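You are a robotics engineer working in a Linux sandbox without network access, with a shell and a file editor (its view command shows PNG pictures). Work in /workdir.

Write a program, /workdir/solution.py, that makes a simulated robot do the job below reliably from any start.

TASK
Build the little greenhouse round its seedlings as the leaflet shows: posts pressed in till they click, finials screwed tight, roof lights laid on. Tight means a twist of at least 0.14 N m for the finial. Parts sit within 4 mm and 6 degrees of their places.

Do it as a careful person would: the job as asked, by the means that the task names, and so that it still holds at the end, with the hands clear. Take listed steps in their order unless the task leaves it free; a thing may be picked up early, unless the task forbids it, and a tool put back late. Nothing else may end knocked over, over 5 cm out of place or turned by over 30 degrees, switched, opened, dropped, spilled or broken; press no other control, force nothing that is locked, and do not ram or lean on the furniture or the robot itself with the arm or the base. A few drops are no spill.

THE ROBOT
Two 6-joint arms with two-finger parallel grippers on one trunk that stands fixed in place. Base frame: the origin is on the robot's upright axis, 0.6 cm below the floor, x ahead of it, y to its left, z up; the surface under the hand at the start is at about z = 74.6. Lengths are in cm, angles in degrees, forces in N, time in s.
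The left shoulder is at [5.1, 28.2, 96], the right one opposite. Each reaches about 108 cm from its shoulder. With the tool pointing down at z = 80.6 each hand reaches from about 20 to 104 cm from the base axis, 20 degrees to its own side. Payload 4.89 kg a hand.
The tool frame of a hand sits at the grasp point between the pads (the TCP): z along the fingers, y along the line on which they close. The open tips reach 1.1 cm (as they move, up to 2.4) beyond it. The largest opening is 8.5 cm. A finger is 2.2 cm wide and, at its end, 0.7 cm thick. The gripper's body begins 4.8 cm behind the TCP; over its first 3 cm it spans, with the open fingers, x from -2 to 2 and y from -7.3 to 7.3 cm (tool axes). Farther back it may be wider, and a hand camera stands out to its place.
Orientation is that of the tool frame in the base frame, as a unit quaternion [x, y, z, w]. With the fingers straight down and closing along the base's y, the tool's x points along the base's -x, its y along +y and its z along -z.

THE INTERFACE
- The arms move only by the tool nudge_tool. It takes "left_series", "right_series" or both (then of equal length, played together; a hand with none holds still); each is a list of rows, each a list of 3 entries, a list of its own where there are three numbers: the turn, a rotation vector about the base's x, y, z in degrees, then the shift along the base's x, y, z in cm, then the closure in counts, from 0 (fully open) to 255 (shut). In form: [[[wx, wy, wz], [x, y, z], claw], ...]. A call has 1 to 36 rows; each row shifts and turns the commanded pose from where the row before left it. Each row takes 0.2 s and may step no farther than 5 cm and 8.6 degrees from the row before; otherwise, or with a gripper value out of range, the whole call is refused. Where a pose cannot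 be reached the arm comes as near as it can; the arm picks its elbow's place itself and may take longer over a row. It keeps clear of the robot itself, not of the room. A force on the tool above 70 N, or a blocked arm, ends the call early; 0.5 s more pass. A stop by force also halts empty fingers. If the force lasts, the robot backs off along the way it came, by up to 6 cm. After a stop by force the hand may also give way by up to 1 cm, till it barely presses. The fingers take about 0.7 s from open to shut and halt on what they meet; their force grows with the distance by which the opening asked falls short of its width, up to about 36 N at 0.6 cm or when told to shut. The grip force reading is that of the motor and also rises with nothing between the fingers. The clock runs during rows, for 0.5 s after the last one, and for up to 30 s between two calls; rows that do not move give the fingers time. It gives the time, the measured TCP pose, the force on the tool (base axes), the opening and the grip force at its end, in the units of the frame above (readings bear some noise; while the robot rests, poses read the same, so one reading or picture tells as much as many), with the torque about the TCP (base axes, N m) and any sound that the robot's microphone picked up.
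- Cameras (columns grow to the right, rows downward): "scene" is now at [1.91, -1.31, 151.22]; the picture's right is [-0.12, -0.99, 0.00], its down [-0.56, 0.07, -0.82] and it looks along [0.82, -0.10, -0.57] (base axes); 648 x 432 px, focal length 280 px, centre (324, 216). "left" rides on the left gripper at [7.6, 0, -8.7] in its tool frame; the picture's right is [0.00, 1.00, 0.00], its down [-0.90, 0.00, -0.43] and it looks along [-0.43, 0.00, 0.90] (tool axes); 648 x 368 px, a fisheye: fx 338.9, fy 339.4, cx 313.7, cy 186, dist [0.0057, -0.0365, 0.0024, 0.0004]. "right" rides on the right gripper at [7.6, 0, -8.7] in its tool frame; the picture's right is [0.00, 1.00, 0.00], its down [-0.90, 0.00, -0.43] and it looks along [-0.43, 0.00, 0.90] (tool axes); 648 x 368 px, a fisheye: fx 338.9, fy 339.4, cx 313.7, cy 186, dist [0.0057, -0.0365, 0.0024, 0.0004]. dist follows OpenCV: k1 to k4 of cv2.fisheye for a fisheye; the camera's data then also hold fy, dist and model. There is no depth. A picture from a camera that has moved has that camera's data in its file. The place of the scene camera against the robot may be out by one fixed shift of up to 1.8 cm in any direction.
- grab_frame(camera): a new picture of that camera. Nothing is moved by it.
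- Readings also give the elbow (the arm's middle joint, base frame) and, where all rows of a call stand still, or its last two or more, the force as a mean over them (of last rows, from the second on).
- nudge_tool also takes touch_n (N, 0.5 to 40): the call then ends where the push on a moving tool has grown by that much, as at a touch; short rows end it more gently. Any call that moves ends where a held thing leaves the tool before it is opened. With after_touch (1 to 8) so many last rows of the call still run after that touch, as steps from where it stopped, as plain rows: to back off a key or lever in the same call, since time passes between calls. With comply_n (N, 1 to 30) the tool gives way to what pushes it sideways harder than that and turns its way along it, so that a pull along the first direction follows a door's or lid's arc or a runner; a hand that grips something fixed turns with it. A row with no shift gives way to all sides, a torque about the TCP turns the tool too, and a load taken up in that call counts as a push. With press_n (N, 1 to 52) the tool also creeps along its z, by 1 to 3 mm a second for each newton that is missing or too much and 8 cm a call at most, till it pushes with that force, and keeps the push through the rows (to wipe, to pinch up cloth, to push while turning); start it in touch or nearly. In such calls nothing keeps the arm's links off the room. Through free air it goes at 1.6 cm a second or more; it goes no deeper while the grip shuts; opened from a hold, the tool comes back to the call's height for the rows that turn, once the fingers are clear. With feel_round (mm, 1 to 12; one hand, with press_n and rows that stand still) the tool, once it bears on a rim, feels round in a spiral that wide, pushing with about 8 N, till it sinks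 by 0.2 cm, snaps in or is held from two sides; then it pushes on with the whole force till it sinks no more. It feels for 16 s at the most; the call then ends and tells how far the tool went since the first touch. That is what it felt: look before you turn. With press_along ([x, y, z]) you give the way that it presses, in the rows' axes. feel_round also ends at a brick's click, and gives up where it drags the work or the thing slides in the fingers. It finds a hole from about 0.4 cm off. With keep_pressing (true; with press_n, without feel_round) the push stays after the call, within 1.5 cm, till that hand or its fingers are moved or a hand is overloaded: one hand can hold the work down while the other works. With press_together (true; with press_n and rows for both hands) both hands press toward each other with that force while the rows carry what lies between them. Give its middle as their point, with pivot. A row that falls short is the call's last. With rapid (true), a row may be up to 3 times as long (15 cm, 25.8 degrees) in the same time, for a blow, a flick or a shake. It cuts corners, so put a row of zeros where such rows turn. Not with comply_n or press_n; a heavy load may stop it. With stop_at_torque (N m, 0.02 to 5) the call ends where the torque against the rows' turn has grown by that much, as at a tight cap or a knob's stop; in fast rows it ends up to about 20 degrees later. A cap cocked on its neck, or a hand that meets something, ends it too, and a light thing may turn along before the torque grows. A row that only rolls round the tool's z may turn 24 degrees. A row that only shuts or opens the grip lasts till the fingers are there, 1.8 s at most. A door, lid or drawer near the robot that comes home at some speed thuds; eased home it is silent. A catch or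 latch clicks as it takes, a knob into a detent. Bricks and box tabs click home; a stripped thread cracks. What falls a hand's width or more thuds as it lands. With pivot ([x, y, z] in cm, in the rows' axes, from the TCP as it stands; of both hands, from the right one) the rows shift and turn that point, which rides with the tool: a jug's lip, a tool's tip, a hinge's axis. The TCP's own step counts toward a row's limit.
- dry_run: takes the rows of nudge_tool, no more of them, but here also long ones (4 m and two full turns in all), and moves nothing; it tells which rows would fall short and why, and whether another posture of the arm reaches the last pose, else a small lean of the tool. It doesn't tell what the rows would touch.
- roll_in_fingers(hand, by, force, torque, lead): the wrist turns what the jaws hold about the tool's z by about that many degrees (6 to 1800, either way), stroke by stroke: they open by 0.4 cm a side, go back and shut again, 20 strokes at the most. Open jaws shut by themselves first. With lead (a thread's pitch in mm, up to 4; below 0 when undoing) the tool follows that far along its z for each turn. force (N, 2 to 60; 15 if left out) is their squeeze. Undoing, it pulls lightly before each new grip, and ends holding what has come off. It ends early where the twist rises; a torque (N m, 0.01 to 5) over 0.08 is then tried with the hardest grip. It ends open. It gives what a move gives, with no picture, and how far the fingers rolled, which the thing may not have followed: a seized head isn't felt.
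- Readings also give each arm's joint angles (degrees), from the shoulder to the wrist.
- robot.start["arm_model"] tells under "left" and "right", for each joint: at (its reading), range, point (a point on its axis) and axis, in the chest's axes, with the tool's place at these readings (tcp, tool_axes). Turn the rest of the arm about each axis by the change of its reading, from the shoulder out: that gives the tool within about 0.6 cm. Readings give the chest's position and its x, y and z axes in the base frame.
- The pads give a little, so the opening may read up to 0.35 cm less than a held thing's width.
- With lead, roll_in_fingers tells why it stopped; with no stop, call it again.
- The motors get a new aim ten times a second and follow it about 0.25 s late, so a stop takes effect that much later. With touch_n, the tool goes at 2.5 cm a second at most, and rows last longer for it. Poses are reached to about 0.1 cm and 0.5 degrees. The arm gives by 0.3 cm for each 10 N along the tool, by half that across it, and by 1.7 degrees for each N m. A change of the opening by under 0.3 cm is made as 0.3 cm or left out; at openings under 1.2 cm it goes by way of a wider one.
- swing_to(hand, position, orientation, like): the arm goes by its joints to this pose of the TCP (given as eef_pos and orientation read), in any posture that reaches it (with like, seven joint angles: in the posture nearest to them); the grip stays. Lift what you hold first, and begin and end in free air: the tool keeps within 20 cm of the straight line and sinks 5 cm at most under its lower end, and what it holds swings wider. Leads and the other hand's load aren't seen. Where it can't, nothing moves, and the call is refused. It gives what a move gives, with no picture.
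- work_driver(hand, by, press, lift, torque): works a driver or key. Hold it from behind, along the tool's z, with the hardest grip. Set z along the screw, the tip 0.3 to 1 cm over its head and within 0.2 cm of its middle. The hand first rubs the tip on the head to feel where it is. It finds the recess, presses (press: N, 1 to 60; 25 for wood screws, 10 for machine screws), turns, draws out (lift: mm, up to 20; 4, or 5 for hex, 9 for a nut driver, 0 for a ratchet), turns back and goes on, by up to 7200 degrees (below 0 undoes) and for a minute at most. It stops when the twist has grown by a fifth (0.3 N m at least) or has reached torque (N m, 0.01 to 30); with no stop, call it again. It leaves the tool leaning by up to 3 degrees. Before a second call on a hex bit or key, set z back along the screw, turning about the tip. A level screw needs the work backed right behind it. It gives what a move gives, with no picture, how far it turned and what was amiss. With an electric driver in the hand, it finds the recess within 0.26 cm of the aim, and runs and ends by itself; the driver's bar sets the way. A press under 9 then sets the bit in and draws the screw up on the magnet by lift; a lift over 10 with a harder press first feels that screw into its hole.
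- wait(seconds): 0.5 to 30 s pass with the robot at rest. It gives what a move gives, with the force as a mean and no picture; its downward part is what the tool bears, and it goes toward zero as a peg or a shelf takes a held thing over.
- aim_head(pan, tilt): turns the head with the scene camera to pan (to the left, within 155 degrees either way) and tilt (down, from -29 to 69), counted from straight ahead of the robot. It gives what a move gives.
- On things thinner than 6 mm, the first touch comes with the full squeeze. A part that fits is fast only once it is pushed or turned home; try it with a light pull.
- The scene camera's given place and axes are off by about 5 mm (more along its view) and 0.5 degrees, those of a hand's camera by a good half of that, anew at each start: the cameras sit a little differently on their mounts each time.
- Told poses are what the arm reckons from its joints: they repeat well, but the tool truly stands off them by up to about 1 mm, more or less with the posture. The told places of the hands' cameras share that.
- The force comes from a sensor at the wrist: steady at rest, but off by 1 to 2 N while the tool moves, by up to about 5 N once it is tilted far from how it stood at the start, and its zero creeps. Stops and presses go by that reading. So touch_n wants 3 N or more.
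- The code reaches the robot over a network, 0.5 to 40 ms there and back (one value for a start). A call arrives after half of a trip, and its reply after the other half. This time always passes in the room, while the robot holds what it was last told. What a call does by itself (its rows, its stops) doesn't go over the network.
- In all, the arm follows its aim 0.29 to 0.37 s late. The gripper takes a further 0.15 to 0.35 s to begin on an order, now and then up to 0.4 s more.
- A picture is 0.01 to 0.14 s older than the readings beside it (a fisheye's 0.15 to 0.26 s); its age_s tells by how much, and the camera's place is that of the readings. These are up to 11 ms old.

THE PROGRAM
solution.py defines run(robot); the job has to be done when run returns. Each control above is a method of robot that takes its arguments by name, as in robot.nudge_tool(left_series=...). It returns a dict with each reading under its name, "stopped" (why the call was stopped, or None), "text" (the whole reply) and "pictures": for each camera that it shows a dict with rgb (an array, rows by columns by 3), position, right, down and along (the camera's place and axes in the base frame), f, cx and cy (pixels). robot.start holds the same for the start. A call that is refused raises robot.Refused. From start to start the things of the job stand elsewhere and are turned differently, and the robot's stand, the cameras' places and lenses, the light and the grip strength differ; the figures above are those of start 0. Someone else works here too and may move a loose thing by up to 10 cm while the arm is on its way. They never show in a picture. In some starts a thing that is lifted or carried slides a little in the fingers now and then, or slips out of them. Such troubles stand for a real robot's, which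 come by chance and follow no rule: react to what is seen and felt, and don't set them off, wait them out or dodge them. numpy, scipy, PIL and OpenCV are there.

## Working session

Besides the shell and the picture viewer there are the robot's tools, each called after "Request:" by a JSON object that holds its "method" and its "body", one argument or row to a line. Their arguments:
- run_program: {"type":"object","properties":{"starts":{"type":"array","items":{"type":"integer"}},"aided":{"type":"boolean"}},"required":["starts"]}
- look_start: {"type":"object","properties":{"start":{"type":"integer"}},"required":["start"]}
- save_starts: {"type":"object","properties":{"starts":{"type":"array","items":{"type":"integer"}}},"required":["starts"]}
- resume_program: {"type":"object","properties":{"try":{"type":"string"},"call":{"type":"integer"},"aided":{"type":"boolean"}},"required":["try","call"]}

Start 0 reads:
time: 0.0
left_eef_pos: [49.75, 25.82, 107.81]
left_orientation: [0.0, 1.0, 0.0, 0.0]
left_force: [0.0, 0.0, 0.0]
left_wrist_torque: [0.0, 0.0, 0.0]
left_width: 8.51
left_gripper_force: 0.0
left_joint angles: [3.6, -5.4, 0.0, 104.7, 99.2, 90.0, 3.6]
left_elbow: [2.01, 41.57, 138.29]
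right_eef_pos: [70.05, -19.33, 99.22]
right_orientation: [0.0, 1.0, 0.0, 0.0]
right_force: [0.0, 0.0, 0.0]
right_wrist_torque: [0.0, 0.0, 0.0]
right_width: 8.51
right_gripper_force: 0.1
right_joint angles: [8.1, 26.4, 0.0, 79.4, 105.8, 90.0, 8.1]
right_elbow: [24.59, -38.59, 134.11]
chest position: [-0.02, -0.0, 96.0]
chest axes: [[1.0, -0.0001, 0.0], [0.0001, 1.0, 0.0], [0.0, 0.0, 1.0]]
head pan, tilt: [-7.1, 34.6]
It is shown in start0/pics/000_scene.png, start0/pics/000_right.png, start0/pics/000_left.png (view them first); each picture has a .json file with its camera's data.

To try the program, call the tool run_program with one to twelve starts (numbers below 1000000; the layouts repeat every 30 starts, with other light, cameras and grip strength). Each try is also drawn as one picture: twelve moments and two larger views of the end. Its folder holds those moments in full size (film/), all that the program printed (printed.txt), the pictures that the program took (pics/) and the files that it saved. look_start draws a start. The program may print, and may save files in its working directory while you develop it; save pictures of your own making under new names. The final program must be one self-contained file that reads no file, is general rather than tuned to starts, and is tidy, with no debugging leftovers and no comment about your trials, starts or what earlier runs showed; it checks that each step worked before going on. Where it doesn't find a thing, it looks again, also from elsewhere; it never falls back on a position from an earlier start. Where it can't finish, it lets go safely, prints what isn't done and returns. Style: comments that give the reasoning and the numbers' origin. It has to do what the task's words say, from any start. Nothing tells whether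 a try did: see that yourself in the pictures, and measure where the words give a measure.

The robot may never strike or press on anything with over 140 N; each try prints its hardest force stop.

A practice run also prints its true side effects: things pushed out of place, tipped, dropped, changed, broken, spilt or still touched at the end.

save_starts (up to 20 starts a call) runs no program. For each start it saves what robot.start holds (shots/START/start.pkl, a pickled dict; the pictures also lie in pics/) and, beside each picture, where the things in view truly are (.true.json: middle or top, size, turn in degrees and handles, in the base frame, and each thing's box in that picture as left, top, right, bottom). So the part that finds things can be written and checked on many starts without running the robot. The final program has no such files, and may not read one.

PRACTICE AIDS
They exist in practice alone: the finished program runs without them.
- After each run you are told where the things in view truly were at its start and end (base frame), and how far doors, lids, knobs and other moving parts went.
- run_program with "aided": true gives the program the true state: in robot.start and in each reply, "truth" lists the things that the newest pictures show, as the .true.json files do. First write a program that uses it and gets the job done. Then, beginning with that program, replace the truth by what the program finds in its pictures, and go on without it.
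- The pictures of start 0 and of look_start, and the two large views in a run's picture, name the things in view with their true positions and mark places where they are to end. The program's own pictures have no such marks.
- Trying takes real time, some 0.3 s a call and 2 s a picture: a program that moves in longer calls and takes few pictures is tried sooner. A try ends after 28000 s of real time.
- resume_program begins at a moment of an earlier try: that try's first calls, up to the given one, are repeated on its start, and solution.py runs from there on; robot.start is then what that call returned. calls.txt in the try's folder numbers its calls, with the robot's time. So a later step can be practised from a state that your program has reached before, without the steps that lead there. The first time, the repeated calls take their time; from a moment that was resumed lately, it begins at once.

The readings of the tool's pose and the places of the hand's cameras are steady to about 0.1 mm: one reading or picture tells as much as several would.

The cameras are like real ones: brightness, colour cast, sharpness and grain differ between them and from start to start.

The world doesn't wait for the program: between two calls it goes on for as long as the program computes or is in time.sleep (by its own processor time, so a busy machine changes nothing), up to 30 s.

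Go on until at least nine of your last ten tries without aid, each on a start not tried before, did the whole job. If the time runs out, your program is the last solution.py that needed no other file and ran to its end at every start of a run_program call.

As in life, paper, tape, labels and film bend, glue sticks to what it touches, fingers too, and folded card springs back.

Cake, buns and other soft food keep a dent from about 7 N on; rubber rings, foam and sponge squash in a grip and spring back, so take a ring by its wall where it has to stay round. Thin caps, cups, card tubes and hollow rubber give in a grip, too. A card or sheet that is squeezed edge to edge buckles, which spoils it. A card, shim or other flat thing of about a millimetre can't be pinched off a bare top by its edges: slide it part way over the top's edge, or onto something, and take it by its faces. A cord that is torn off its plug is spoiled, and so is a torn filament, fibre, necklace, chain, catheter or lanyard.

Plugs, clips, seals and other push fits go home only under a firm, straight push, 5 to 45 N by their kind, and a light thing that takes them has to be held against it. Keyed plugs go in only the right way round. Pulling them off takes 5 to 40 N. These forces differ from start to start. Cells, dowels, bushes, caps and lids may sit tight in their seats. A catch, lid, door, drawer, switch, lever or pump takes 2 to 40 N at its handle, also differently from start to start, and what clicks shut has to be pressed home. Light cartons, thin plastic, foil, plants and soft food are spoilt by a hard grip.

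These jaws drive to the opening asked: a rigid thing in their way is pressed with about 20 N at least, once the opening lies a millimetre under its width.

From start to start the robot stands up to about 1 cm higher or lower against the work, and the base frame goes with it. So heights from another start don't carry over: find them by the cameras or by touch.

```bash
cd /workdir; ls -laR . | head -50; cat start0/pics/*.json; nproc; free -g
```

```text
.:
total 16
drwxr-xr-x  4 agent agent 4096 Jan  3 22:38 .
drwxr-xr-x 22 root  root  4096 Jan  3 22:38 ..
drwxr-xr-x  2 agent agent 4096 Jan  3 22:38 pics
drwxr-xr-x  3 agent agent 4096 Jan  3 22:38 start0

./pics:
total 8
drwxr-xr-x 2 agent agent 4096 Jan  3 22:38 .
drwxr-xr-x 4 agent agent 4096 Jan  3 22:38 ..

./start0:
total 12
drwxr-xr-x 3 agent agent 4096 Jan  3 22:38 .
drwxr-xr-x 4 agent agent 4096 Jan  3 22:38 ..
drwxr-xr-x 2 agent agent 4096 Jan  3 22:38 pics

./start0/pics:
total 1196
drwxr-xr-x 2 agent agent   4096 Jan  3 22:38 .
drwxr-xr-x 3 agent agent   4096 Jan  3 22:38 ..
-rw-r--r-- 1 agent agent    271 Jan  1  1970 000_left.json
-rw-r--r-- 1 agent agent 344725 Jan  1  1970 000_left.png
-rw-r--r-- 1 agent agent    271 Jan  1  1970 000_right.json
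-rw-r--r-- 1 agent agent 369375 Jan  1  1970 000_right.png
-rw-r--r-- 1 agent agent    194 Jan  1  1970 000_scene.json
-rw-r--r-- 1 agent agent 481781 Jan  1  1970 000_scene.png
{"position": [42.07, 25.89, 116.38], "right": [-0.0003, 1.0, -0.0005], "down": [0.9032, 0.0005, 0.4292], "along": [0.4292, -0.0004, -0.9032], "f": 338.9, "cx": 313.7, "cy": 186.0, "fy": 339.4, "dist": [0.0057, -0.0365, 0.0024, 0.0004], "model": "fisheye", "age_s": 0.216}{"position": [62.35, -19.37, 107.86], "right": [0.0002, 1.0, -0.0006], "down": [0.9031, 0.0001, 0.4296], "along": [0.4296, -0.0006, -0.9031], "f": 338.9, "cx": 313.7, "cy": 186.0, "fy": 339.4, "dist": [0.0057, -0.0365, 0.0024, 0.0004], "model": "fisheye", "age_s": 0.186}{"position": [1.91, -1.31, 151.22], "right": [-0.1232, -0.9924, 0.0], "down": [-0.5642, 0.07, -0.8227], "along": [0.8164, -0.1013, -0.5685], "f": 280.0, "cx": 324.0, "cy": 216.0, "age_s": 0.085}2
               total        used        free      shared  buff/cache   available
Mem:               3           0           3           0           0           3
Swap:              0           0           0
```

View /workdir/start0/pics/000_scene.png

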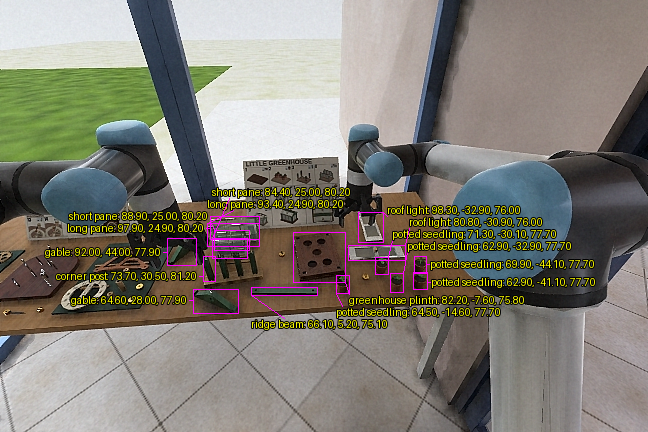

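View /workdir/start0/pics/000_right.png

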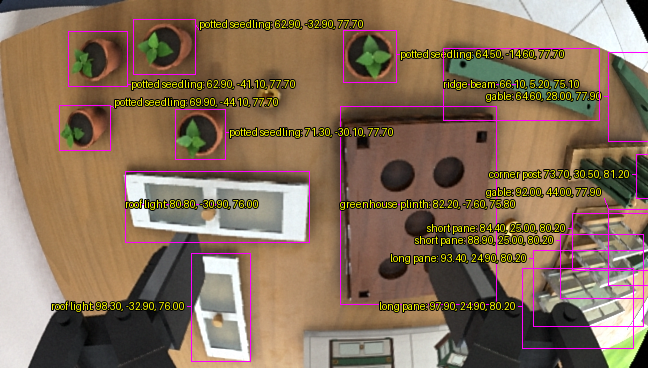

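View /workdir/start0/pics/000_left.png

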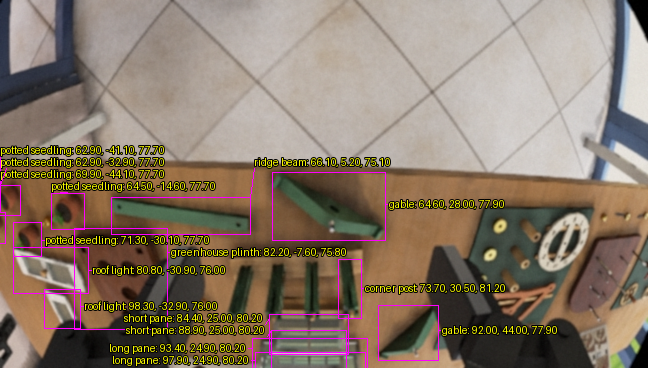

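Request:
{"method": "save_starts", "body": {
  "starts": [0,1,2,3,4,5,6,7,8,9,10,11,12,13,14,15,16,17,18,19]
}}

```text
shots/0: start.pkl, pics/000_scene.true.json, pics/000_right.true.json, pics/000_left.true.json
shots/1: start.pkl, pics/000_scene.true.json, pics/000_right.true.json, pics/000_left.true.json
shots/2: start.pkl, pics/000_scene.true.json, pics/000_right.true.json, pics/000_left.true.json
shots/3: start.pkl, pics/000_scene.true.json, pics/000_right.true.json, pics/000_left.true.json
shots/4: start.pkl, pics/000_scene.true.json, pics/000_right.true.json, pics/000_left.true.json
shots/5: start.pkl, pics/000_scene.true.json, pics/000_right.true.json, pics/000_left.true.json
shots/6: start.pkl, pics/000_scene.true.json, pics/000_right.true.json, pics/000_left.true.json
shots/7: start.pkl, pics/000_scene.true.json, pics/000_right.true.json, pics/000_left.true.json
shots/8: start.pkl, pics/000_scene.true.json, pics/000_right.true.json, pics/000_left.true.json
shots/9: start.pkl, pics/000_scene.true.json, pics/000_right.true.json, pics/000_left.true.json
shots/10: start.pkl, pics/000_scene.true.json, pics/000_right.true.json, pics/000_left.true.json
shots/11: start.pkl, pics/000_scene.true.json, pics/000_right.true.json, pics/000_left.true.json
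shots/12: start.pkl, pics/000_scene.true.json, pics/000_right.true.json, pics/000_left.true.json
shots/13: start.pkl, pics/000_scene.true.json, pics/000_right.true.json, pics/000_left.true.json
shots/14: start.pkl, pics/000_scene.true.json, pics/000_right.true.json, pics/000_left.true.json
shots/15: start.pkl, pics/000_scene.true.json, pics/000_right.true.json, pics/000_left.true.json
shots/16: start.pkl, pics/000_scene.true.json, pics/000_right.true.json, pics/000_left.true.json
shots/17: start.pkl, pics/000_scene.true.json, pics/000_right.true.json, pics/000_left.true.json
shots/18: start.pkl, pics/000_scene.true.json, pics/000_right.true.json, pics/000_left.true.json
shots/19: start.pkl, pics/000_scene.true.json, pics/000_right.true.json, pics/000_left.true.json
```

Request:
{"method": "look_start", "body": {
  "start": 1
}}

```text
time: 0.0
left_eef_pos: [64.85, 45.92, 101.01]
left_orientation: [0.0, 1.0, 0.0, 0.0]
left_force: [0.0, 0.0, 0.0]
left_wrist_torque: [0.0, 0.0, 0.0]
left_width: 8.52
left_gripper_force: 0.0
left_joint angles: [-16.9, 13.8, 0.0, 94.1, 107.9, 90.0, -16.9]
left_elbow: [15.89, 44.28, 137.32]
right_eef_pos: [54.71, -12.24, 104.21]
right_orientation: [0.0, 1.0, 0.0, 0.001]
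right_force: [0.0, 0.0, 0.0]
right_wrist_torque: [0.0, 0.0, 0.0]
right_width: 8.52
right_gripper_force: 0.0
right_joint angles: [17.8, 10.1, 0.0, 93.9, 104.0, 90.0, 17.8]
right_elbow: [12.8, -39.09, 137.78]
chest position: [0.0, -0.01, 95.98]
chest axes: [[1.0, 0.0, 0.0], [0.0, 1.0, 0.0], [0.0, 0.0, 1.0]]
head pan, tilt: [4.2, 44.0]
pictures: runs/002_start1/pics/000_scene.png, runs/002_start1/pics/000_right.png, runs/002_start1/pics/000_left.png
```

```bash
cd /workdir; ls -R shots/0; for c in scene right left; do echo; echo $c; cat shots/0/pics/000_$c.true.json; done; python3 -c "
import pickle
d=pickle.load(open('shots/0/start.pkl','rb'))
for k,v in d.items():
    if k!='pictures': print(k,':',v)
print({k:(list(v.keys())) for k,v in d['pictures'].items()})
"; python3 -c "import cv2,scipy,numpy,sys;print(cv2.__version__,scipy.__version__,numpy.__version__,sys.version)"; pip list 2>/dev/null
```

```text
shots/0:
pics
start.pkl

shots/0/pics:
000_left.json
000_left.png
000_left.true.json
000_right.json
000_right.png
000_right.true.json
000_scene.json
000_scene.png
000_scene.true.json

scene
{"time_s": 0.0, "things": [{"name": "greenhouse plinth", "centre": [82.2, -7.6, 75.8], "size": [23.6, 16.6, 2.4], "yaw": -176.0, "tilt": 0, "foot_top_z": [74.6, 77.0], "box": [293, 232, 345, 282]}, {"name": "potted seedling", "centre": [64.5, -14.6, 77.7], "size": [4.3, 4.3, 6.2], "yaw": -169.0, "tilt": 0, "foot_top_z": [74.6, 80.8], "box": [336, 275, 349, 293]}, {"name": "potted seedling", "centre": [71.3, -30.1, 77.7], "size": [4.3, 4.3, 6.2], "yaw": 173.0, "tilt": 0, "foot_top_z": [74.6, 80.8], "box": [375, 257, 388, 274]}, {"name": "potted seedling", "centre": [69.9, -44.1, 77.7], "size": [4.3, 4.3, 6.2], "yaw": 88.0, "tilt": 0, "foot_top_z": [74.6, 80.8], "box": [414, 256, 426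, 273]}, {"name": "potted seedling", "centre": [62.9, -32.9, 77.7], "size": [4.3, 4.3, 6.2], "yaw": -105.0, "tilt": 0, "foot_top_z": [74.6, 80.8], "box": [390, 273, 403, 292]}, {"name": "potted seedling", "centre": [62.9, -41.1, 77.7], "size": [4.3, 4.3, 6.2], "yaw": -147.0, "tilt": 0, "foot_top_z": [74.6, 80.8], "box": [413, 272, 427, 289]}, {"name": "long pane", "centre": [97.9, 24.9, 80.2], "size": [18.5, 0.4, 9.8], "yaw": -90.0, "tilt": 0, "foot_top_z": [75.2, 85.1], "box": [210, 216, 259, 239]}, {"name": "short pane", "centre": [88.9, 25.0, 80.2], "size": [11.5, 0.4, 9.8], "yaw": -90.0, "tilt": 0, "foot_top_z": [75.2, 85.1], "box": [214, 230, 249, 250]}, {"name": "long pane", "centre": [93.4, 24.9, 80.2], "size": [18.5, 0.4, 9.8], "yaw": -90.0, "tilt": 0, "foot_top_z": [75.2, 85.1], "box": [207, 223, 259, 246]}, {"name": "short pane", "centre": [84.4, 25.0, 80.2], "size": [11.5, 0.4, 9.8], "yaw": -90.0, "tilt": 0, "foot_top_z": [75.2, 85.1], "box": [212, 238, 247, 258]}, {"name": "gable", "centre": [92.0, 44.0, 77.9], "size": [1.8, 17.2, 6.6], "yaw": -122.0, "tilt": 0, "foot_top_z": [74.6, 81.2], "box": [167, 238, 196, 265]}, {"name": "roof light", "centre": [80.8, -30.9, 76.0], "size": [21.4, 7.0, 2.8], "yaw": 86.0, "tilt": 0, "foot_top_z": [74.6, 77.4], "box": [348, 245, 405, 260]}, {"name": "gable", "centre": [64.6, 28.0, 77.9], "size": [1.8, 17.2, 6.6], "yaw": 150.0, "tilt": 0, "foot_top_z": [74.6, 81.2], "box": [193, 289, 238, 313]}, {"name": "roof light", "centre": [98.3, -32.9, 76.0], "size": [21.4, 7.0, 2.8], "yaw": 177.0, "tilt": 0, "foot_top_z": [74.6, 77.4], "box": [358, 212, 383, 242]}, {"name": "ridge beam", "centre": [66.1, 5.2, 75.1], "size": [22.4, 2.4, 1.0], "yaw": -97.0, "tilt": 0, "foot_top_z": [74.6, 75.6], "box": [251, 287, 317, 295]}, {"name":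 "corner post", "centre": [73.7, 30.5, 81.2], "size": [1.8, 1.8, 12.0], "yaw": -85.0, "tilt": 0, "foot_top_z": [75.2, 87.2], "box": [203, 256, 215, 281]}]}
right
{"time_s": 0.0, "things": [{"name": "greenhouse plinth", "centre": [82.2, -7.6, 75.8], "size": [23.6, 16.6, 2.4], "yaw": -176.0, "tilt": 0, "foot_top_z": [74.6, 77.0], "box": [340, 106, 496, 304]}, {"name": "potted seedling", "centre": [64.5, -14.6, 77.7], "size": [4.3, 4.3, 6.2], "yaw": -169.0, "tilt": 0, "foot_top_z": [74.6, 80.8], "box": [343, 30, 396, 82]}, {"name": "potted seedling", "centre": [71.3, -30.1, 77.7], "size": [4.3, 4.3, 6.2], "yaw": 173.0, "tilt": 0, "foot_top_z": [74.6, 80.8], "box": [175, 109, 225, 159]}, {"name": "potted seedling", "centre": [69.9, -44.1, 77.7], "size": [4.3, 4.3, 6.2], "yaw": 88.0, "tilt": 0, "foot_top_z": [74.6, 80.8], "box": [59, 105, 110, 150]}, {"name": "potted seedling", "centre": [62.9, -32.9, 77.7], "size": [4.3, 4.3, 6.2], "yaw": -105.0, "tilt": 0, "foot_top_z": [74.6, 80.8], "box": [133, 19, 195, 74]}, {"name": "potted seedling", "centre": [62.9, -41.1, 77.7], "size": [4.3, 4.3, 6.2], "yaw": -147.0, "tilt": 0, "foot_top_z": [74.6, 80.8], "box": [68, 31, 127, 86]}, {"name": "long pane", "centre": [97.9, 24.9, 80.2], "size": [18.5, 0.4, 9.8], "yaw": -90.0, "tilt": 0, "foot_top_z": [75.2, 85.1], "box": [522, 268, 633, 348]}, {"name": "short pane", "centre": [88.9, 25.0, 80.2], "size": [11.5, 0.4, 9.8], "yaw": -90.0, "tilt": 0, "foot_top_z": [75.2, 85.1], "box": [560, 234, 643, 298]}, {"name": "long pane", "centre": [93.4, 24.9, 80.2], "size": [18.5, 0.4, 9.8], "yaw": -90.0, "tilt": 0, "foot_top_z": [75.2, 85.1], "box": [533, 250, 643, 326]}, {"name": "short pane", "centre": [84.4, 25.0, 80.2], "size": [11.5, 0.4, 9.8], "yaw": -90.0, "tilt": 0, "foot_top_z": [75.2, 85.1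], "box": [572, 213, 652, 270]}, {"name": "gable", "centre": [92.0, 44.0, 77.9], "size": [1.8, 17.2, 6.6], "yaw": -122.0, "tilt": 0, "foot_top_z": [74.6, 81.2], "box": [608, 209, 660, 285]}, {"name": "roof light", "centre": [80.8, -30.9, 76.0], "size": [21.4, 7.0, 2.8], "yaw": 86.0, "tilt": 0, "foot_top_z": [74.6, 77.4], "box": [125, 171, 309, 242]}, {"name": "gable", "centre": [64.6, 28.0, 77.9], "size": [1.8, 17.2, 6.6], "yaw": 150.0, "tilt": 0, "foot_top_z": [74.6, 81.2], "box": [608, 52, 667, 141]}, {"name": "roof light", "centre": [98.3, -32.9, 76.0], "size": [21.4, 7.0, 2.8], "yaw": 177.0, "tilt": 0, "foot_top_z": [74.6, 77.4], "box": [191, 253, 250, 361]}, {"name": "ridge beam", "centre": [66.1, 5.2, 75.1], "size": [22.4, 2.4, 1.0], "yaw": -97.0, "tilt": 0, "foot_top_z": [74.6, 75.6], "box": [443, 48, 599, 120]}, {"name": "corner post", "centre": [73.7, 30.5, 81.2], "size": [1.8, 1.8, 12.0], "yaw": -85.0, "tilt": 0, "foot_top_z": [75.2, 87.2], "box": [636, 154, 680, 198]}]}
left
{"time_s": 0.0, "things": [{"name": "greenhouse plinth", "centre": [82.2, -7.6, 75.8], "size": [23.6, 16.6, 2.4], "yaw": -176.0, "tilt": 0, "foot_top_z": [74.6, 77.0], "box": [74, 228, 167, 329]}, {"name": "potted seedling", "centre": [64.5, -14.6, 77.7], "size": [4.3, 4.3, 6.2], "yaw": -169.0, "tilt": 0, "foot_top_z": [74.6, 80.8], "box": [51, 193, 84, 229]}, {"name": "potted seedling", "centre": [71.3, -30.1, 77.7], "size": [4.3, 4.3, 6.2], "yaw": 173.0, "tilt": 0, "foot_top_z": [74.6, 80.8], "box": [13, 222, 41, 256]}, {"name": "potted seedling", "centre": [69.9, -44.1, 77.7], "size": [4.3, 4.3, 6.2], "yaw": 88.0, "tilt": 0, "foot_top_z": [74.6, 80.8], "box": [-19, 212, 5, 243]}, {"name": "potted seedling", "centre": [62.9, -32.9, 77.7], "size": [4.3, 4.3, 6.2], "yaw": -105.0, "tilt": 0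, "foot_top_z": [74.6, 80.8], "box": [-7, 185, 20, 215]}, {"name": "potted seedling", "centre": [62.9, -41.1, 77.7], "size": [4.3, 4.3, 6.2], "yaw": -147.0, "tilt": 0, "foot_top_z": [74.6, 80.8], "box": [-23, 185, -1, 213]}, {"name": "long pane", "centre": [97.9, 24.9, 80.2], "size": [18.5, 0.4, 9.8], "yaw": -90.0, "tilt": 0, "foot_top_z": [75.2, 85.1], "box": [255, 352, 365, 395]}, {"name": "short pane", "centre": [88.9, 25.0, 80.2], "size": [11.5, 0.4, 9.8], "yaw": -90.0, "tilt": 0, "foot_top_z": [75.2, 85.1], "box": [271, 330, 346, 369]}, {"name": "long pane", "centre": [93.4, 24.9, 80.2], "size": [18.5, 0.4, 9.8], "yaw": -90.0, "tilt": 0, "foot_top_z": [75.2, 85.1], "box": [252, 338, 367, 382]}, {"name": "short pane", "centre": [84.4, 25.0, 80.2], "size": [11.5, 0.4, 9.8], "yaw": -90.0, "tilt": 0, "foot_top_z": [75.2, 85.1], "box": [269, 314, 348, 354]}, {"name": "gable", "centre": [92.0, 44.0, 77.9], "size": [1.8, 17.2, 6.6], "yaw": -122.0, "tilt": 0, "foot_top_z": [74.6, 81.2], "box": [378, 305, 438, 360]}, {"name": "roof light", "centre": [80.8, -30.9, 76.0], "size": [21.4, 7.0, 2.8], "yaw": 86.0, "tilt": 0, "foot_top_z": [74.6, 77.4], "box": [13, 247, 88, 293]}, {"name": "gable", "centre": [64.6, 28.0, 77.9], "size": [1.8, 17.2, 6.6], "yaw": 150.0, "tilt": 0, "foot_top_z": [74.6, 81.2], "box": [272, 172, 385, 240]}, {"name": "roof light", "centre": [98.3, -32.9, 76.0], "size": [21.4, 7.0, 2.8], "yaw": 177.0, "tilt": 0, "foot_top_z": [74.6, 77.4], "box": [44, 289, 80, 328]}, {"name": "ridge beam", "centre": [66.1, 5.2, 75.1], "size": [22.4, 2.4, 1.0], "yaw": -97.0, "tilt": 0, "foot_top_z": [74.6, 75.6], "box": [111, 197, 250, 234]}, {"name": "corner post", "centre": [73.7, 30.5, 81.2], "size": [1.8, 1.8, 12.0], "yaw": -85.0, "tilt": 0, "foot_top_z": [75.2, 87.2],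 "box": [338, 259, 361, 318]}]}stopped : None
text : time: 0.0
left_eef_pos: [49.75, 25.82, 107.81]
left_orientation: [0.0, 1.0, 0.0, 0.0]
left_force: [0.0, 0.0, 0.0]
left_wrist_torque: [0.0, 0.0, 0.0]
left_width: 8.51
left_gripper_force: 0.0
left_joint angles: [3.6, -5.4, 0.0, 104.7, 99.2, 90.0, 3.6]
left_elbow: [2.01, 41.57, 138.29]
right_eef_pos: [70.05, -19.33, 99.22]
right_orientation: [0.0, 1.0, 0.0, 0.0]
right_force: [0.0, 0.0, 0.0]
right_wrist_torque: [0.0, 0.0, 0.0]
right_width: 8.51
right_gripper_force: 0.1
right_joint angles: [8.1, 26.4, 0.0, 79.4, 105.8, 90.0, 8.1]
right_elbow: [24.59, -38.59, 134.11]
chest position: [-0.02, -0.0, 96.0]
chest axes: [[1.0, -0.0001, 0.0], [0.0001, 1.0, 0.0], [0.0, 0.0, 1.0]]
head pan, tilt: [-7.1, 34.6]
time : 0.0
left_eef_pos : [49.75, 25.82, 107.81]
left_orientation : [0.0, 1.0, 0.0, 0.0]
left_force : [0.0, 0.0, 0.0]
left_wrist_torque : [0.0, 0.0, 0.0]
left_width : 8.51
left_gripper_force : 0.0
left_joint angles : [3.6, -5.4, 0.0, 104.7, 99.2, 90.0, 3.6]
left_elbow : [2.01, 41.57, 138.29]
right_eef_pos : [70.05, -19.33, 99.22]
right_orientation : [0.0, 1.0, 0.0, 0.0]
right_force : [0.0, 0.0, 0.0]
right_wrist_torque : [0.0, 0.0, 0.0]
right_width : 8.51
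right_gripper_force : 0.1
right_joint angles : [8.1, 26.4, 0.0, 79.4, 105.8, 90.0, 8.1]
right_elbow : [24.59, -38.59, 134.11]
chest position : [-0.02, -0.0, 96.0]
chest axes : [[1.0, -0.0001, 0.0], [0.0001, 1.0, 0.0], [0.0, 0.0, 1.0]]
head pan, tilt : [-7.1, 34.6]
arm_model : {'left': {'at': [3.6, -5.41, 0.0, 104.66, 99.24, 89.99, 3.62], 'range': [[-170.0, 170.0], [-95.0, 112.0], [0.0, 0.0], [2.0, 164.0], [-66.0, 273.0], [-170.0, 170.0], [-175.0, 175.0]], 'point': [[6.0, 42.0, 0.0], [5.13, 28.23, 0.0], [5.13, 28.23, 0.0], [1.96, 41.55, 42.31], [40.57, 39.12, 36.01], [39.78, 26.45, 36.01], [49.75, 25.82, 26.01]], 'axis': [[0.0, 0.0, -1.0], [0.0628, 0.998, 0.0], [0.0, 0.0, 0.0], [0.0628, 0.998, 0.0], [-0.0628, -0.998, 0.0], [0.998, -0.0628, -0.0002], [0.0002, 0.0001, 1.0]], 'slides': [False, False, False, False, False, False, False], 'tcp': [49.75, 25.82, 11.8], 'tool_axes': [[-1.0, -0.0004, 0.0002], [-0.0004, 1.0, -0.0001], [-0.0002, -0.0001, -1.0]]}, 'right': {'at': [8.13, 26.38, 0.0, 79.39, 105.77, 90.0, 8.14], 'range': [[-170.0, 170.0], [-95.0, 112.0], [0.0, 0.0], [2.0, 164.0], [-66.0, 273.0], [-170.0, 170.0], [-175.0, 175.0]], 'point': [[6.0, -42.0, 0.0], [4.05, -28.34, 0.0], [4.05, -28.34, 0.0], [24.6, -38.64, 38.07], [61.94, -33.3, 27.42], [60.15, -20.73, 27.42], [70.05, -19.31, 17.42]], 'axis': [[0.0, 0.0, 1.0], [-0.1415, 0.9899, 0.0], [0.0, 0.0, 0.0], [-0.1415, 0.9899, 0.0], [0.1415, -0.9899, 0.0], [-0.9899, -0.1415, -0.0001], [0.0001, 0.0, -1.0]], 'slides': [False, False, False, False, False, False, False], 'tcp': [70.05, -19.31, 3.22], 'tool_axes': [[-1.0, 0.0002, -0.0001], [0.0002, 1.0, 0.0], [0.0001, 0.0, -1.0]]}}
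{'scene': ['position', 'right', 'down', 'along', 'f', 'cx', 'cy', 'age_s', 'rgb'], 'right': ['position', 'right', 'down', 'along', 'f', 'cx', 'cy', 'fy', 'dist', 'model', 'age_s', 'rgb'], 'left': ['position', 'right', 'down', 'along', 'f', 'cx', 'cy', 'fy', 'dist', 'model', 'age_s', 'rgb']}
4.12.0 1.16.1 2.3.5 3.13.15 (main, Aug  5 2026, 12:25:43) [GCC 15.3.0]
```

View /workdir/runs/002_start1/pics/000_scene.png

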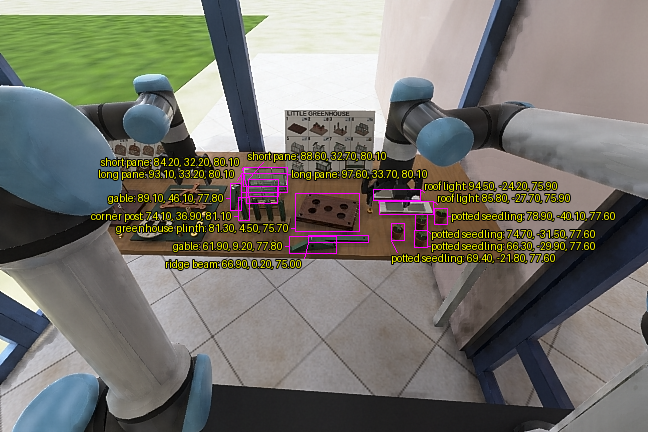

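```bash
cd /workdir; mkdir -p dev view; cat > dev/truth.py <<'E'
import json,glob,sys
for s in range(20):
    seen={}
    for c in ('scene','right','left'):
        for t in json.load(open(f'shots/{s}/pics/000_{c}.true.json'))['things']:
            seen[(t['name'],tuple(t['centre']))]=t
    print('==',s)
    o={}
    for k,t in sorted(seen.items()):
        o.setdefault(t['name'],[]).append('(%.0f,%.0f,%.1f|%d)'%(*t['centre'],t['yaw']))
    print('; '.join(k+' '+' '.join(v) for k,v in o.items()))
    if s==19:
        pass
sizes={}
for f in glob.glob('shots/*/pics/*.true.json'):
    for t in json.load(open(f))['things']:
        sizes.setdefault(t['name'],set()).add((tuple(t['size']),t['tilt'],tuple(k for k in t if k not in('name','centre','size','yaw','tilt','foot_top_z','box'))))
print(sizes)
E
python3 dev/truth.py
python3 -c "
from PIL import Image
import pickle
ims=[pickle.load(open(f'shots/{s}/start.pkl','rb'))['pictures']['scene']['rgb'] for s in range(12)]
import numpy as np
Image.fromarray(np.vstack([np.hstack(ims[i*3:i*3+3]) for i in range(4)])).save('view/m.png')
"
```

```text
== 0
corner post (74,30,81.2|-85); gable (65,28,77.9|150) (92,44,77.9|-122); greenhouse plinth (82,-8,75.8|-176); long pane (93,25,80.2|-90) (98,25,80.2|-90); potted seedling (63,-41,77.7|-147) (63,-33,77.7|-105) (64,-15,77.7|-169) (70,-44,77.7|88) (71,-30,77.7|173); ridge beam (66,5,75.1|-97); roof light (81,-31,76.0|86) (98,-33,76.0|177); short pane (84,25,80.2|-90) (89,25,80.2|-90)
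== 1
corner post (74,37,81.1|-90); gable (62,9,77.8|10) (89,46,77.8|-82); greenhouse plinth (81,4,75.7|79); long pane (93,33,80.1|-84) (98,34,80.1|-84); potted seedling (66,-30,77.6|-126) (69,-22,77.6|-159) (75,-32,77.6|81) (79,-40,77.6|88) (107,-26,77.6|137); ridge beam (67,0,75.0|-88); roof light (86,-28,75.9|-88) (94,-24,75.9|-90); short pane (84,32,80.1|-84) (89,33,80.1|-84)
== 2
corner post (79,31,79.7|-97); gable (68,16,76.4|-1) (73,21,76.4|-6); greenhouse plinth (87,-6,74.3|-1); long pane (95,18,78.6|-105) (99,17,78.6|-105); potted seedling (64,-35,76.2|-28) (66,-47,76.2|172) (72,-55,76.2|27) (74,-33,76.2|96) (86,-22,76.2|-89); ridge beam (63,-6,73.6|90); roof light (82,-38,74.5|-94) (100,-46,74.5|-48); short pane (86,20,78.6|-105) (91,19,78.6|-105)
== 3
corner post (73,20,80.9|-89); gable (61,15,77.6|6) (67,16,77.6|-1); greenhouse plinth (78,-15,75.5|-83); long pane (90,14,79.9|-85) (94,14,79.9|-85); potted seedling (59,-43,77.4|176) (68,-56,77.4|167) (70,-33,77.4|-52) (74,-42,77.4|-11) (94,-26,77.4|56); ridge beam (63,-21,74.8|92); roof light (83,-42,75.7|-91) (95,-46,75.7|87); short pane (81,13,79.9|-85) (85,13,79.9|-85)
== 4
corner post (77,33,80.5|-87); gable (66,25,77.1|-30) (69,43,77.1|86); greenhouse plinth (86,-0,75.1|-40); long pane (93,26,79.4|-92) (97,26,79.4|-92); potted seedling (68,-37,77.0|-14) (70,-22,77.0|114) (70,-45,77.0|-116) (76,-37,77.0|102) (79,-23,77.0|-102); ridge beam (68,-5,74.4|-90); roof light (88,-31,75.3|-89) (104,-27,75.3|-90); short pane (84,27,79.4|-92) (88,27,79.4|-92)
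== 5
corner post (72,34,80.1|-85); gable (58,33,76.8|8) (67,18,76.8|-170); greenhouse plinth (78,-4,74.7|-85); long pane (90,24,79.0|-89) (95,24,79.0|-89); potted seedling (66,-23,76.6|-147) (74,-50,76.6|-32) (74,-33,76.6|115) (95,-50,76.6|172) (101,-38,76.6|-168); ridge beam (64,-6,74.0|-84); roof light (88,-35,74.9|-86) (98,-17,74.9|91); short pane (81,24,79.0|-89) (86,24,79.0|-89)
== 6
corner post (76,25,81.1|-94); gable (64,30,77.8|180) (69,21,77.8|-6); greenhouse plinth (82,-11,75.7|63); long pane (92,21,80.1|-100) (96,20,80.1|-100); potted seedling (67,-37,77.6|90) (73,-30,77.6|-97) (75,-37,77.6|-55) (75,-48,77.6|-10) (75,-57,77.6|-3); ridge beam (62,-7,75.0|-96); roof light (83,-38,75.9|-90) (92,-39,75.9|-89); short pane (83,22,80.1|-100) (87,22,80.1|-100)
== 7
corner post (80,32,81.5|-96); gable (66,33,78.2|176) (69,17,78.2|-7); greenhouse plinth (83,-6,76.1|-100); long pane (96,19,80.5|-105) (100,18,80.5|-105); potted seedling (59,-52,78.0|143) (66,-29,78.0|-118) (68,-22,78.0|5) (71,-44,78.0|-39) (93,-28,78.0|-24); ridge beam (67,-6,75.4|-81); roof light (81,-38,76.3|-97) (98,-44,76.3|-55); short pane (87,22,80.5|-105) (92,20,80.5|-105)
== 8
corner post (75,35,79.6|-85); gable (62,28,76.3|-178) (71,19,76.3|7); greenhouse plinth (87,-6,74.2|79); long pane (94,32,78.5|-73) (98,33,78.5|-73); potted seedling (68,-39,76.1|88) (71,-18,76.1|-61) (75,-35,76.1|-139) (77,-49,76.1|27) (79,-26,76.1|-68); ridge beam (66,6,73.5|-79); roof light (90,-35,74.4|-94) (111,-34,74.4|-121); short pane (86,29,78.5|-73) (90,30,78.5|-73)
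== 9
corner post (78,34,80.9|-93); gable (71,26,77.5|0) (72,40,77.5|-87); greenhouse plinth (82,2,75.5|-85); long pane (94,28,79.8|-86) (98,29,79.8|-86); potted seedling (61,-42,77.4|157) (61,-25,77.4|-12) (64,-12,77.4|-10) (69,-38,77.4|-20) (83,-16,77.4|90); ridge beam (67,4,74.8|77); roof light (79,-35,75.7|-99) (98,-39,75.7|-130); short pane (85,28,79.8|-86) (90,28,79.8|-86)
== 10
corner post (79,23,80.2|-91); gable (64,6,76.8|22) (73,12,76.8|-2); greenhouse plinth (80,-14,74.8|-98); long pane (94,8,79.1|-98) (99,7,79.1|-98); potted seedling (64,-35,76.7|-177) (68,-51,76.7|117) (72,-40,76.7|107) (73,-61,76.7|58) (95,-13,76.7|-81); ridge beam (63,-18,74.1|-100); roof light (82,-45,75.0|-93) (94,-48,75.0|-98); short pane (86,9,79.1|-98) (90,8,79.1|-98)
== 11
corner post (78,37,79.9|-89); gable (65,31,76.5|-12) (72,32,76.5|-3); greenhouse plinth (93,-3,74.5|93); long pane (94,27,78.8|-96) (98,27,78.8|-96); potted seedling (66,-31,76.4|180) (69,-25,76.4|-177) (73,-18,76.4|-118) (77,4,76.4|40) (78,-37,76.4|-41); ridge beam (68,9,73.8|102); roof light (86,-30,74.7|-91) (102,-28,74.7|-102); short pane (84,28,78.8|-96) (89,28,78.8|-96)
== 12
corner post (76,35,81.1|-88); gable (65,15,77.8|4) (69,23,77.8|11); greenhouse plinth (82,2,75.7|-175); long pane (92,23,80.0|-97) (97,22,80.0|-97); potted seedling (64,-24,77.6|-10) (70,-50,77.6|75) (72,-26,77.6|34) (81,-12,77.6|52) (94,-17,77.6|-71); ridge beam (67,-7,75.0|-86); roof light (84,-33,75.9|-96) (96,-33,75.9|-99); short pane (83,24,80.0|-97) (88,23,80.0|-97)
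== 13
corner post (78,16,81.2|-95); gable (73,14,77.9|171) (87,28,77.9|94); greenhouse plinth (83,-14,75.8|-4); long pane (94,12,80.1|-91) (99,12,80.1|-91); potted seedling (58,-38,77.7|12) (66,-36,77.7|-40) (66,-45,77.7|132) (70,-53,77.7|-9) (81,-33,77.7|127); ridge beam (61,-14,75.1|-100); roof light (78,-49,76.0|83) (95,-50,76.0|27); short pane (85,12,80.1|-91) (90,12,80.1|-91)
== 14
corner post (75,40,80.8|-87); gable (61,42,77.5|-1) (66,31,77.5|7); greenhouse plinth (80,5,75.4|110); long pane (91,33,79.7|-88) (95,33,79.7|-88); potted seedling (68,-43,77.3|177) (68,-29,77.3|-15) (69,-20,77.3|10) (75,-15,77.3|-178) (93,-14,77.3|-93); ridge beam (64,5,74.7|-78); roof light (84,-24,75.6|-82) (95,-30,75.6|92); short pane (82,32,79.7|-88) (86,33,79.7|-88)
== 15
corner post (74,26,80.5|-84); gable (66,15,77.2|3) (70,20,77.2|3); greenhouse plinth (87,-7,75.1|-177); long pane (92,21,79.4|-88) (96,21,79.4|-88); potted seedling (75,-32,77.0|-59) (76,-53,77.0|-65) (78,-23,77.0|165) (84,-56,77.0|101) (102,-49,77.0|-2); ridge beam (64,-14,74.4|-80); roof light (85,-40,75.3|-79) (100,-31,75.3|-82); short pane (83,20,79.4|-88) (87,20,79.4|-88)
== 16
corner post (71,45,80.8|-79); gable (62,41,77.5|8) (67,37,77.5|6); greenhouse plinth (81,12,75.4|-82); long pane (90,36,79.7|-88) (95,36,79.7|-88); potted seedling (67,-13,77.3|-50) (70,-23,77.3|-24) (76,-10,77.3|147) (82,-40,77.3|68) (98,4,77.3|14); ridge beam (63,10,74.7|86); roof light (87,-19,75.6|-87) (106,-16,75.6|-167); short pane (81,36,79.7|-88) (86,36,79.7|-88)
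== 17
corner post (78,14,80.7|-98); gable (71,-2,77.4|-3) (81,21,77.4|-91); greenhouse plinth (86,-23,75.3|-114); long pane (95,3,79.7|-97) (99,3,79.7|-97); potted seedling (60,-22,77.2|-83) (63,-62,77.2|-36) (68,-51,77.2|-26) (69,-43,77.2|100) (70,-60,77.2|-167); ridge beam (65,-20,74.6|-93); roof light (81,-51,75.5|-93) (95,-60,75.5|62); short pane (86,4,79.7|-97) (90,4,79.7|-97)
== 18
corner post (76,23,80.1|-85); gable (65,18,76.8|-12) (71,19,76.8|3); greenhouse plinth (82,-11,74.7|-82); long pane (94,21,79.0|-96) (98,20,79.0|-96); potted seedling (67,-33,76.6|-70) (76,-30,76.6|-93) (77,-42,76.6|-21) (97,-21,76.6|61) (100,-33,76.6|-70); ridge beam (68,-17,74.0|-91); roof light (85,-40,74.9|-88) (98,-54,74.9|92); short pane (85,22,79.0|-96) (90,21,79.0|-96)
== 19
corner post (76,37,80.2|-90); gable (67,20,76.9|-8) (71,27,76.9|3); greenhouse plinth (86,-3,74.8|18); long pane (94,30,79.2|-95) (98,30,79.2|-95); potted seedling (66,-31,76.7|44) (69,-24,76.7|98) (75,-41,76.7|-98) (78,-32,76.7|-56) (88,-45,76.7|-106); ridge beam (67,-5,74.1|-85); roof light (88,-30,75.0|-87) (101,-29,75.0|-73); short pane (85,31,79.2|-95) (89,31,79.2|-95)
{'greenhouse plinth': {((23.6, 16.6, 2.4), 0, ())}, 'potted seedling': {((4.3, 4.3, 6.2), 0, ())}, 'long pane': {((18.5, 0.4, 9.8), 0, ())}, 'short pane': {((11.5, 0.4, 9.8), 0, ())}, 'gable': {((1.8, 17.2, 6.6), 0, ())}, 'roof light': {((21.4, 7.0, 2.8), 0, ())}, 'ridge beam': {((22.4, 2.4, 1.0), 0, ())}, 'corner post': {((1.8, 1.8, 12.0), 0, ())}}
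```

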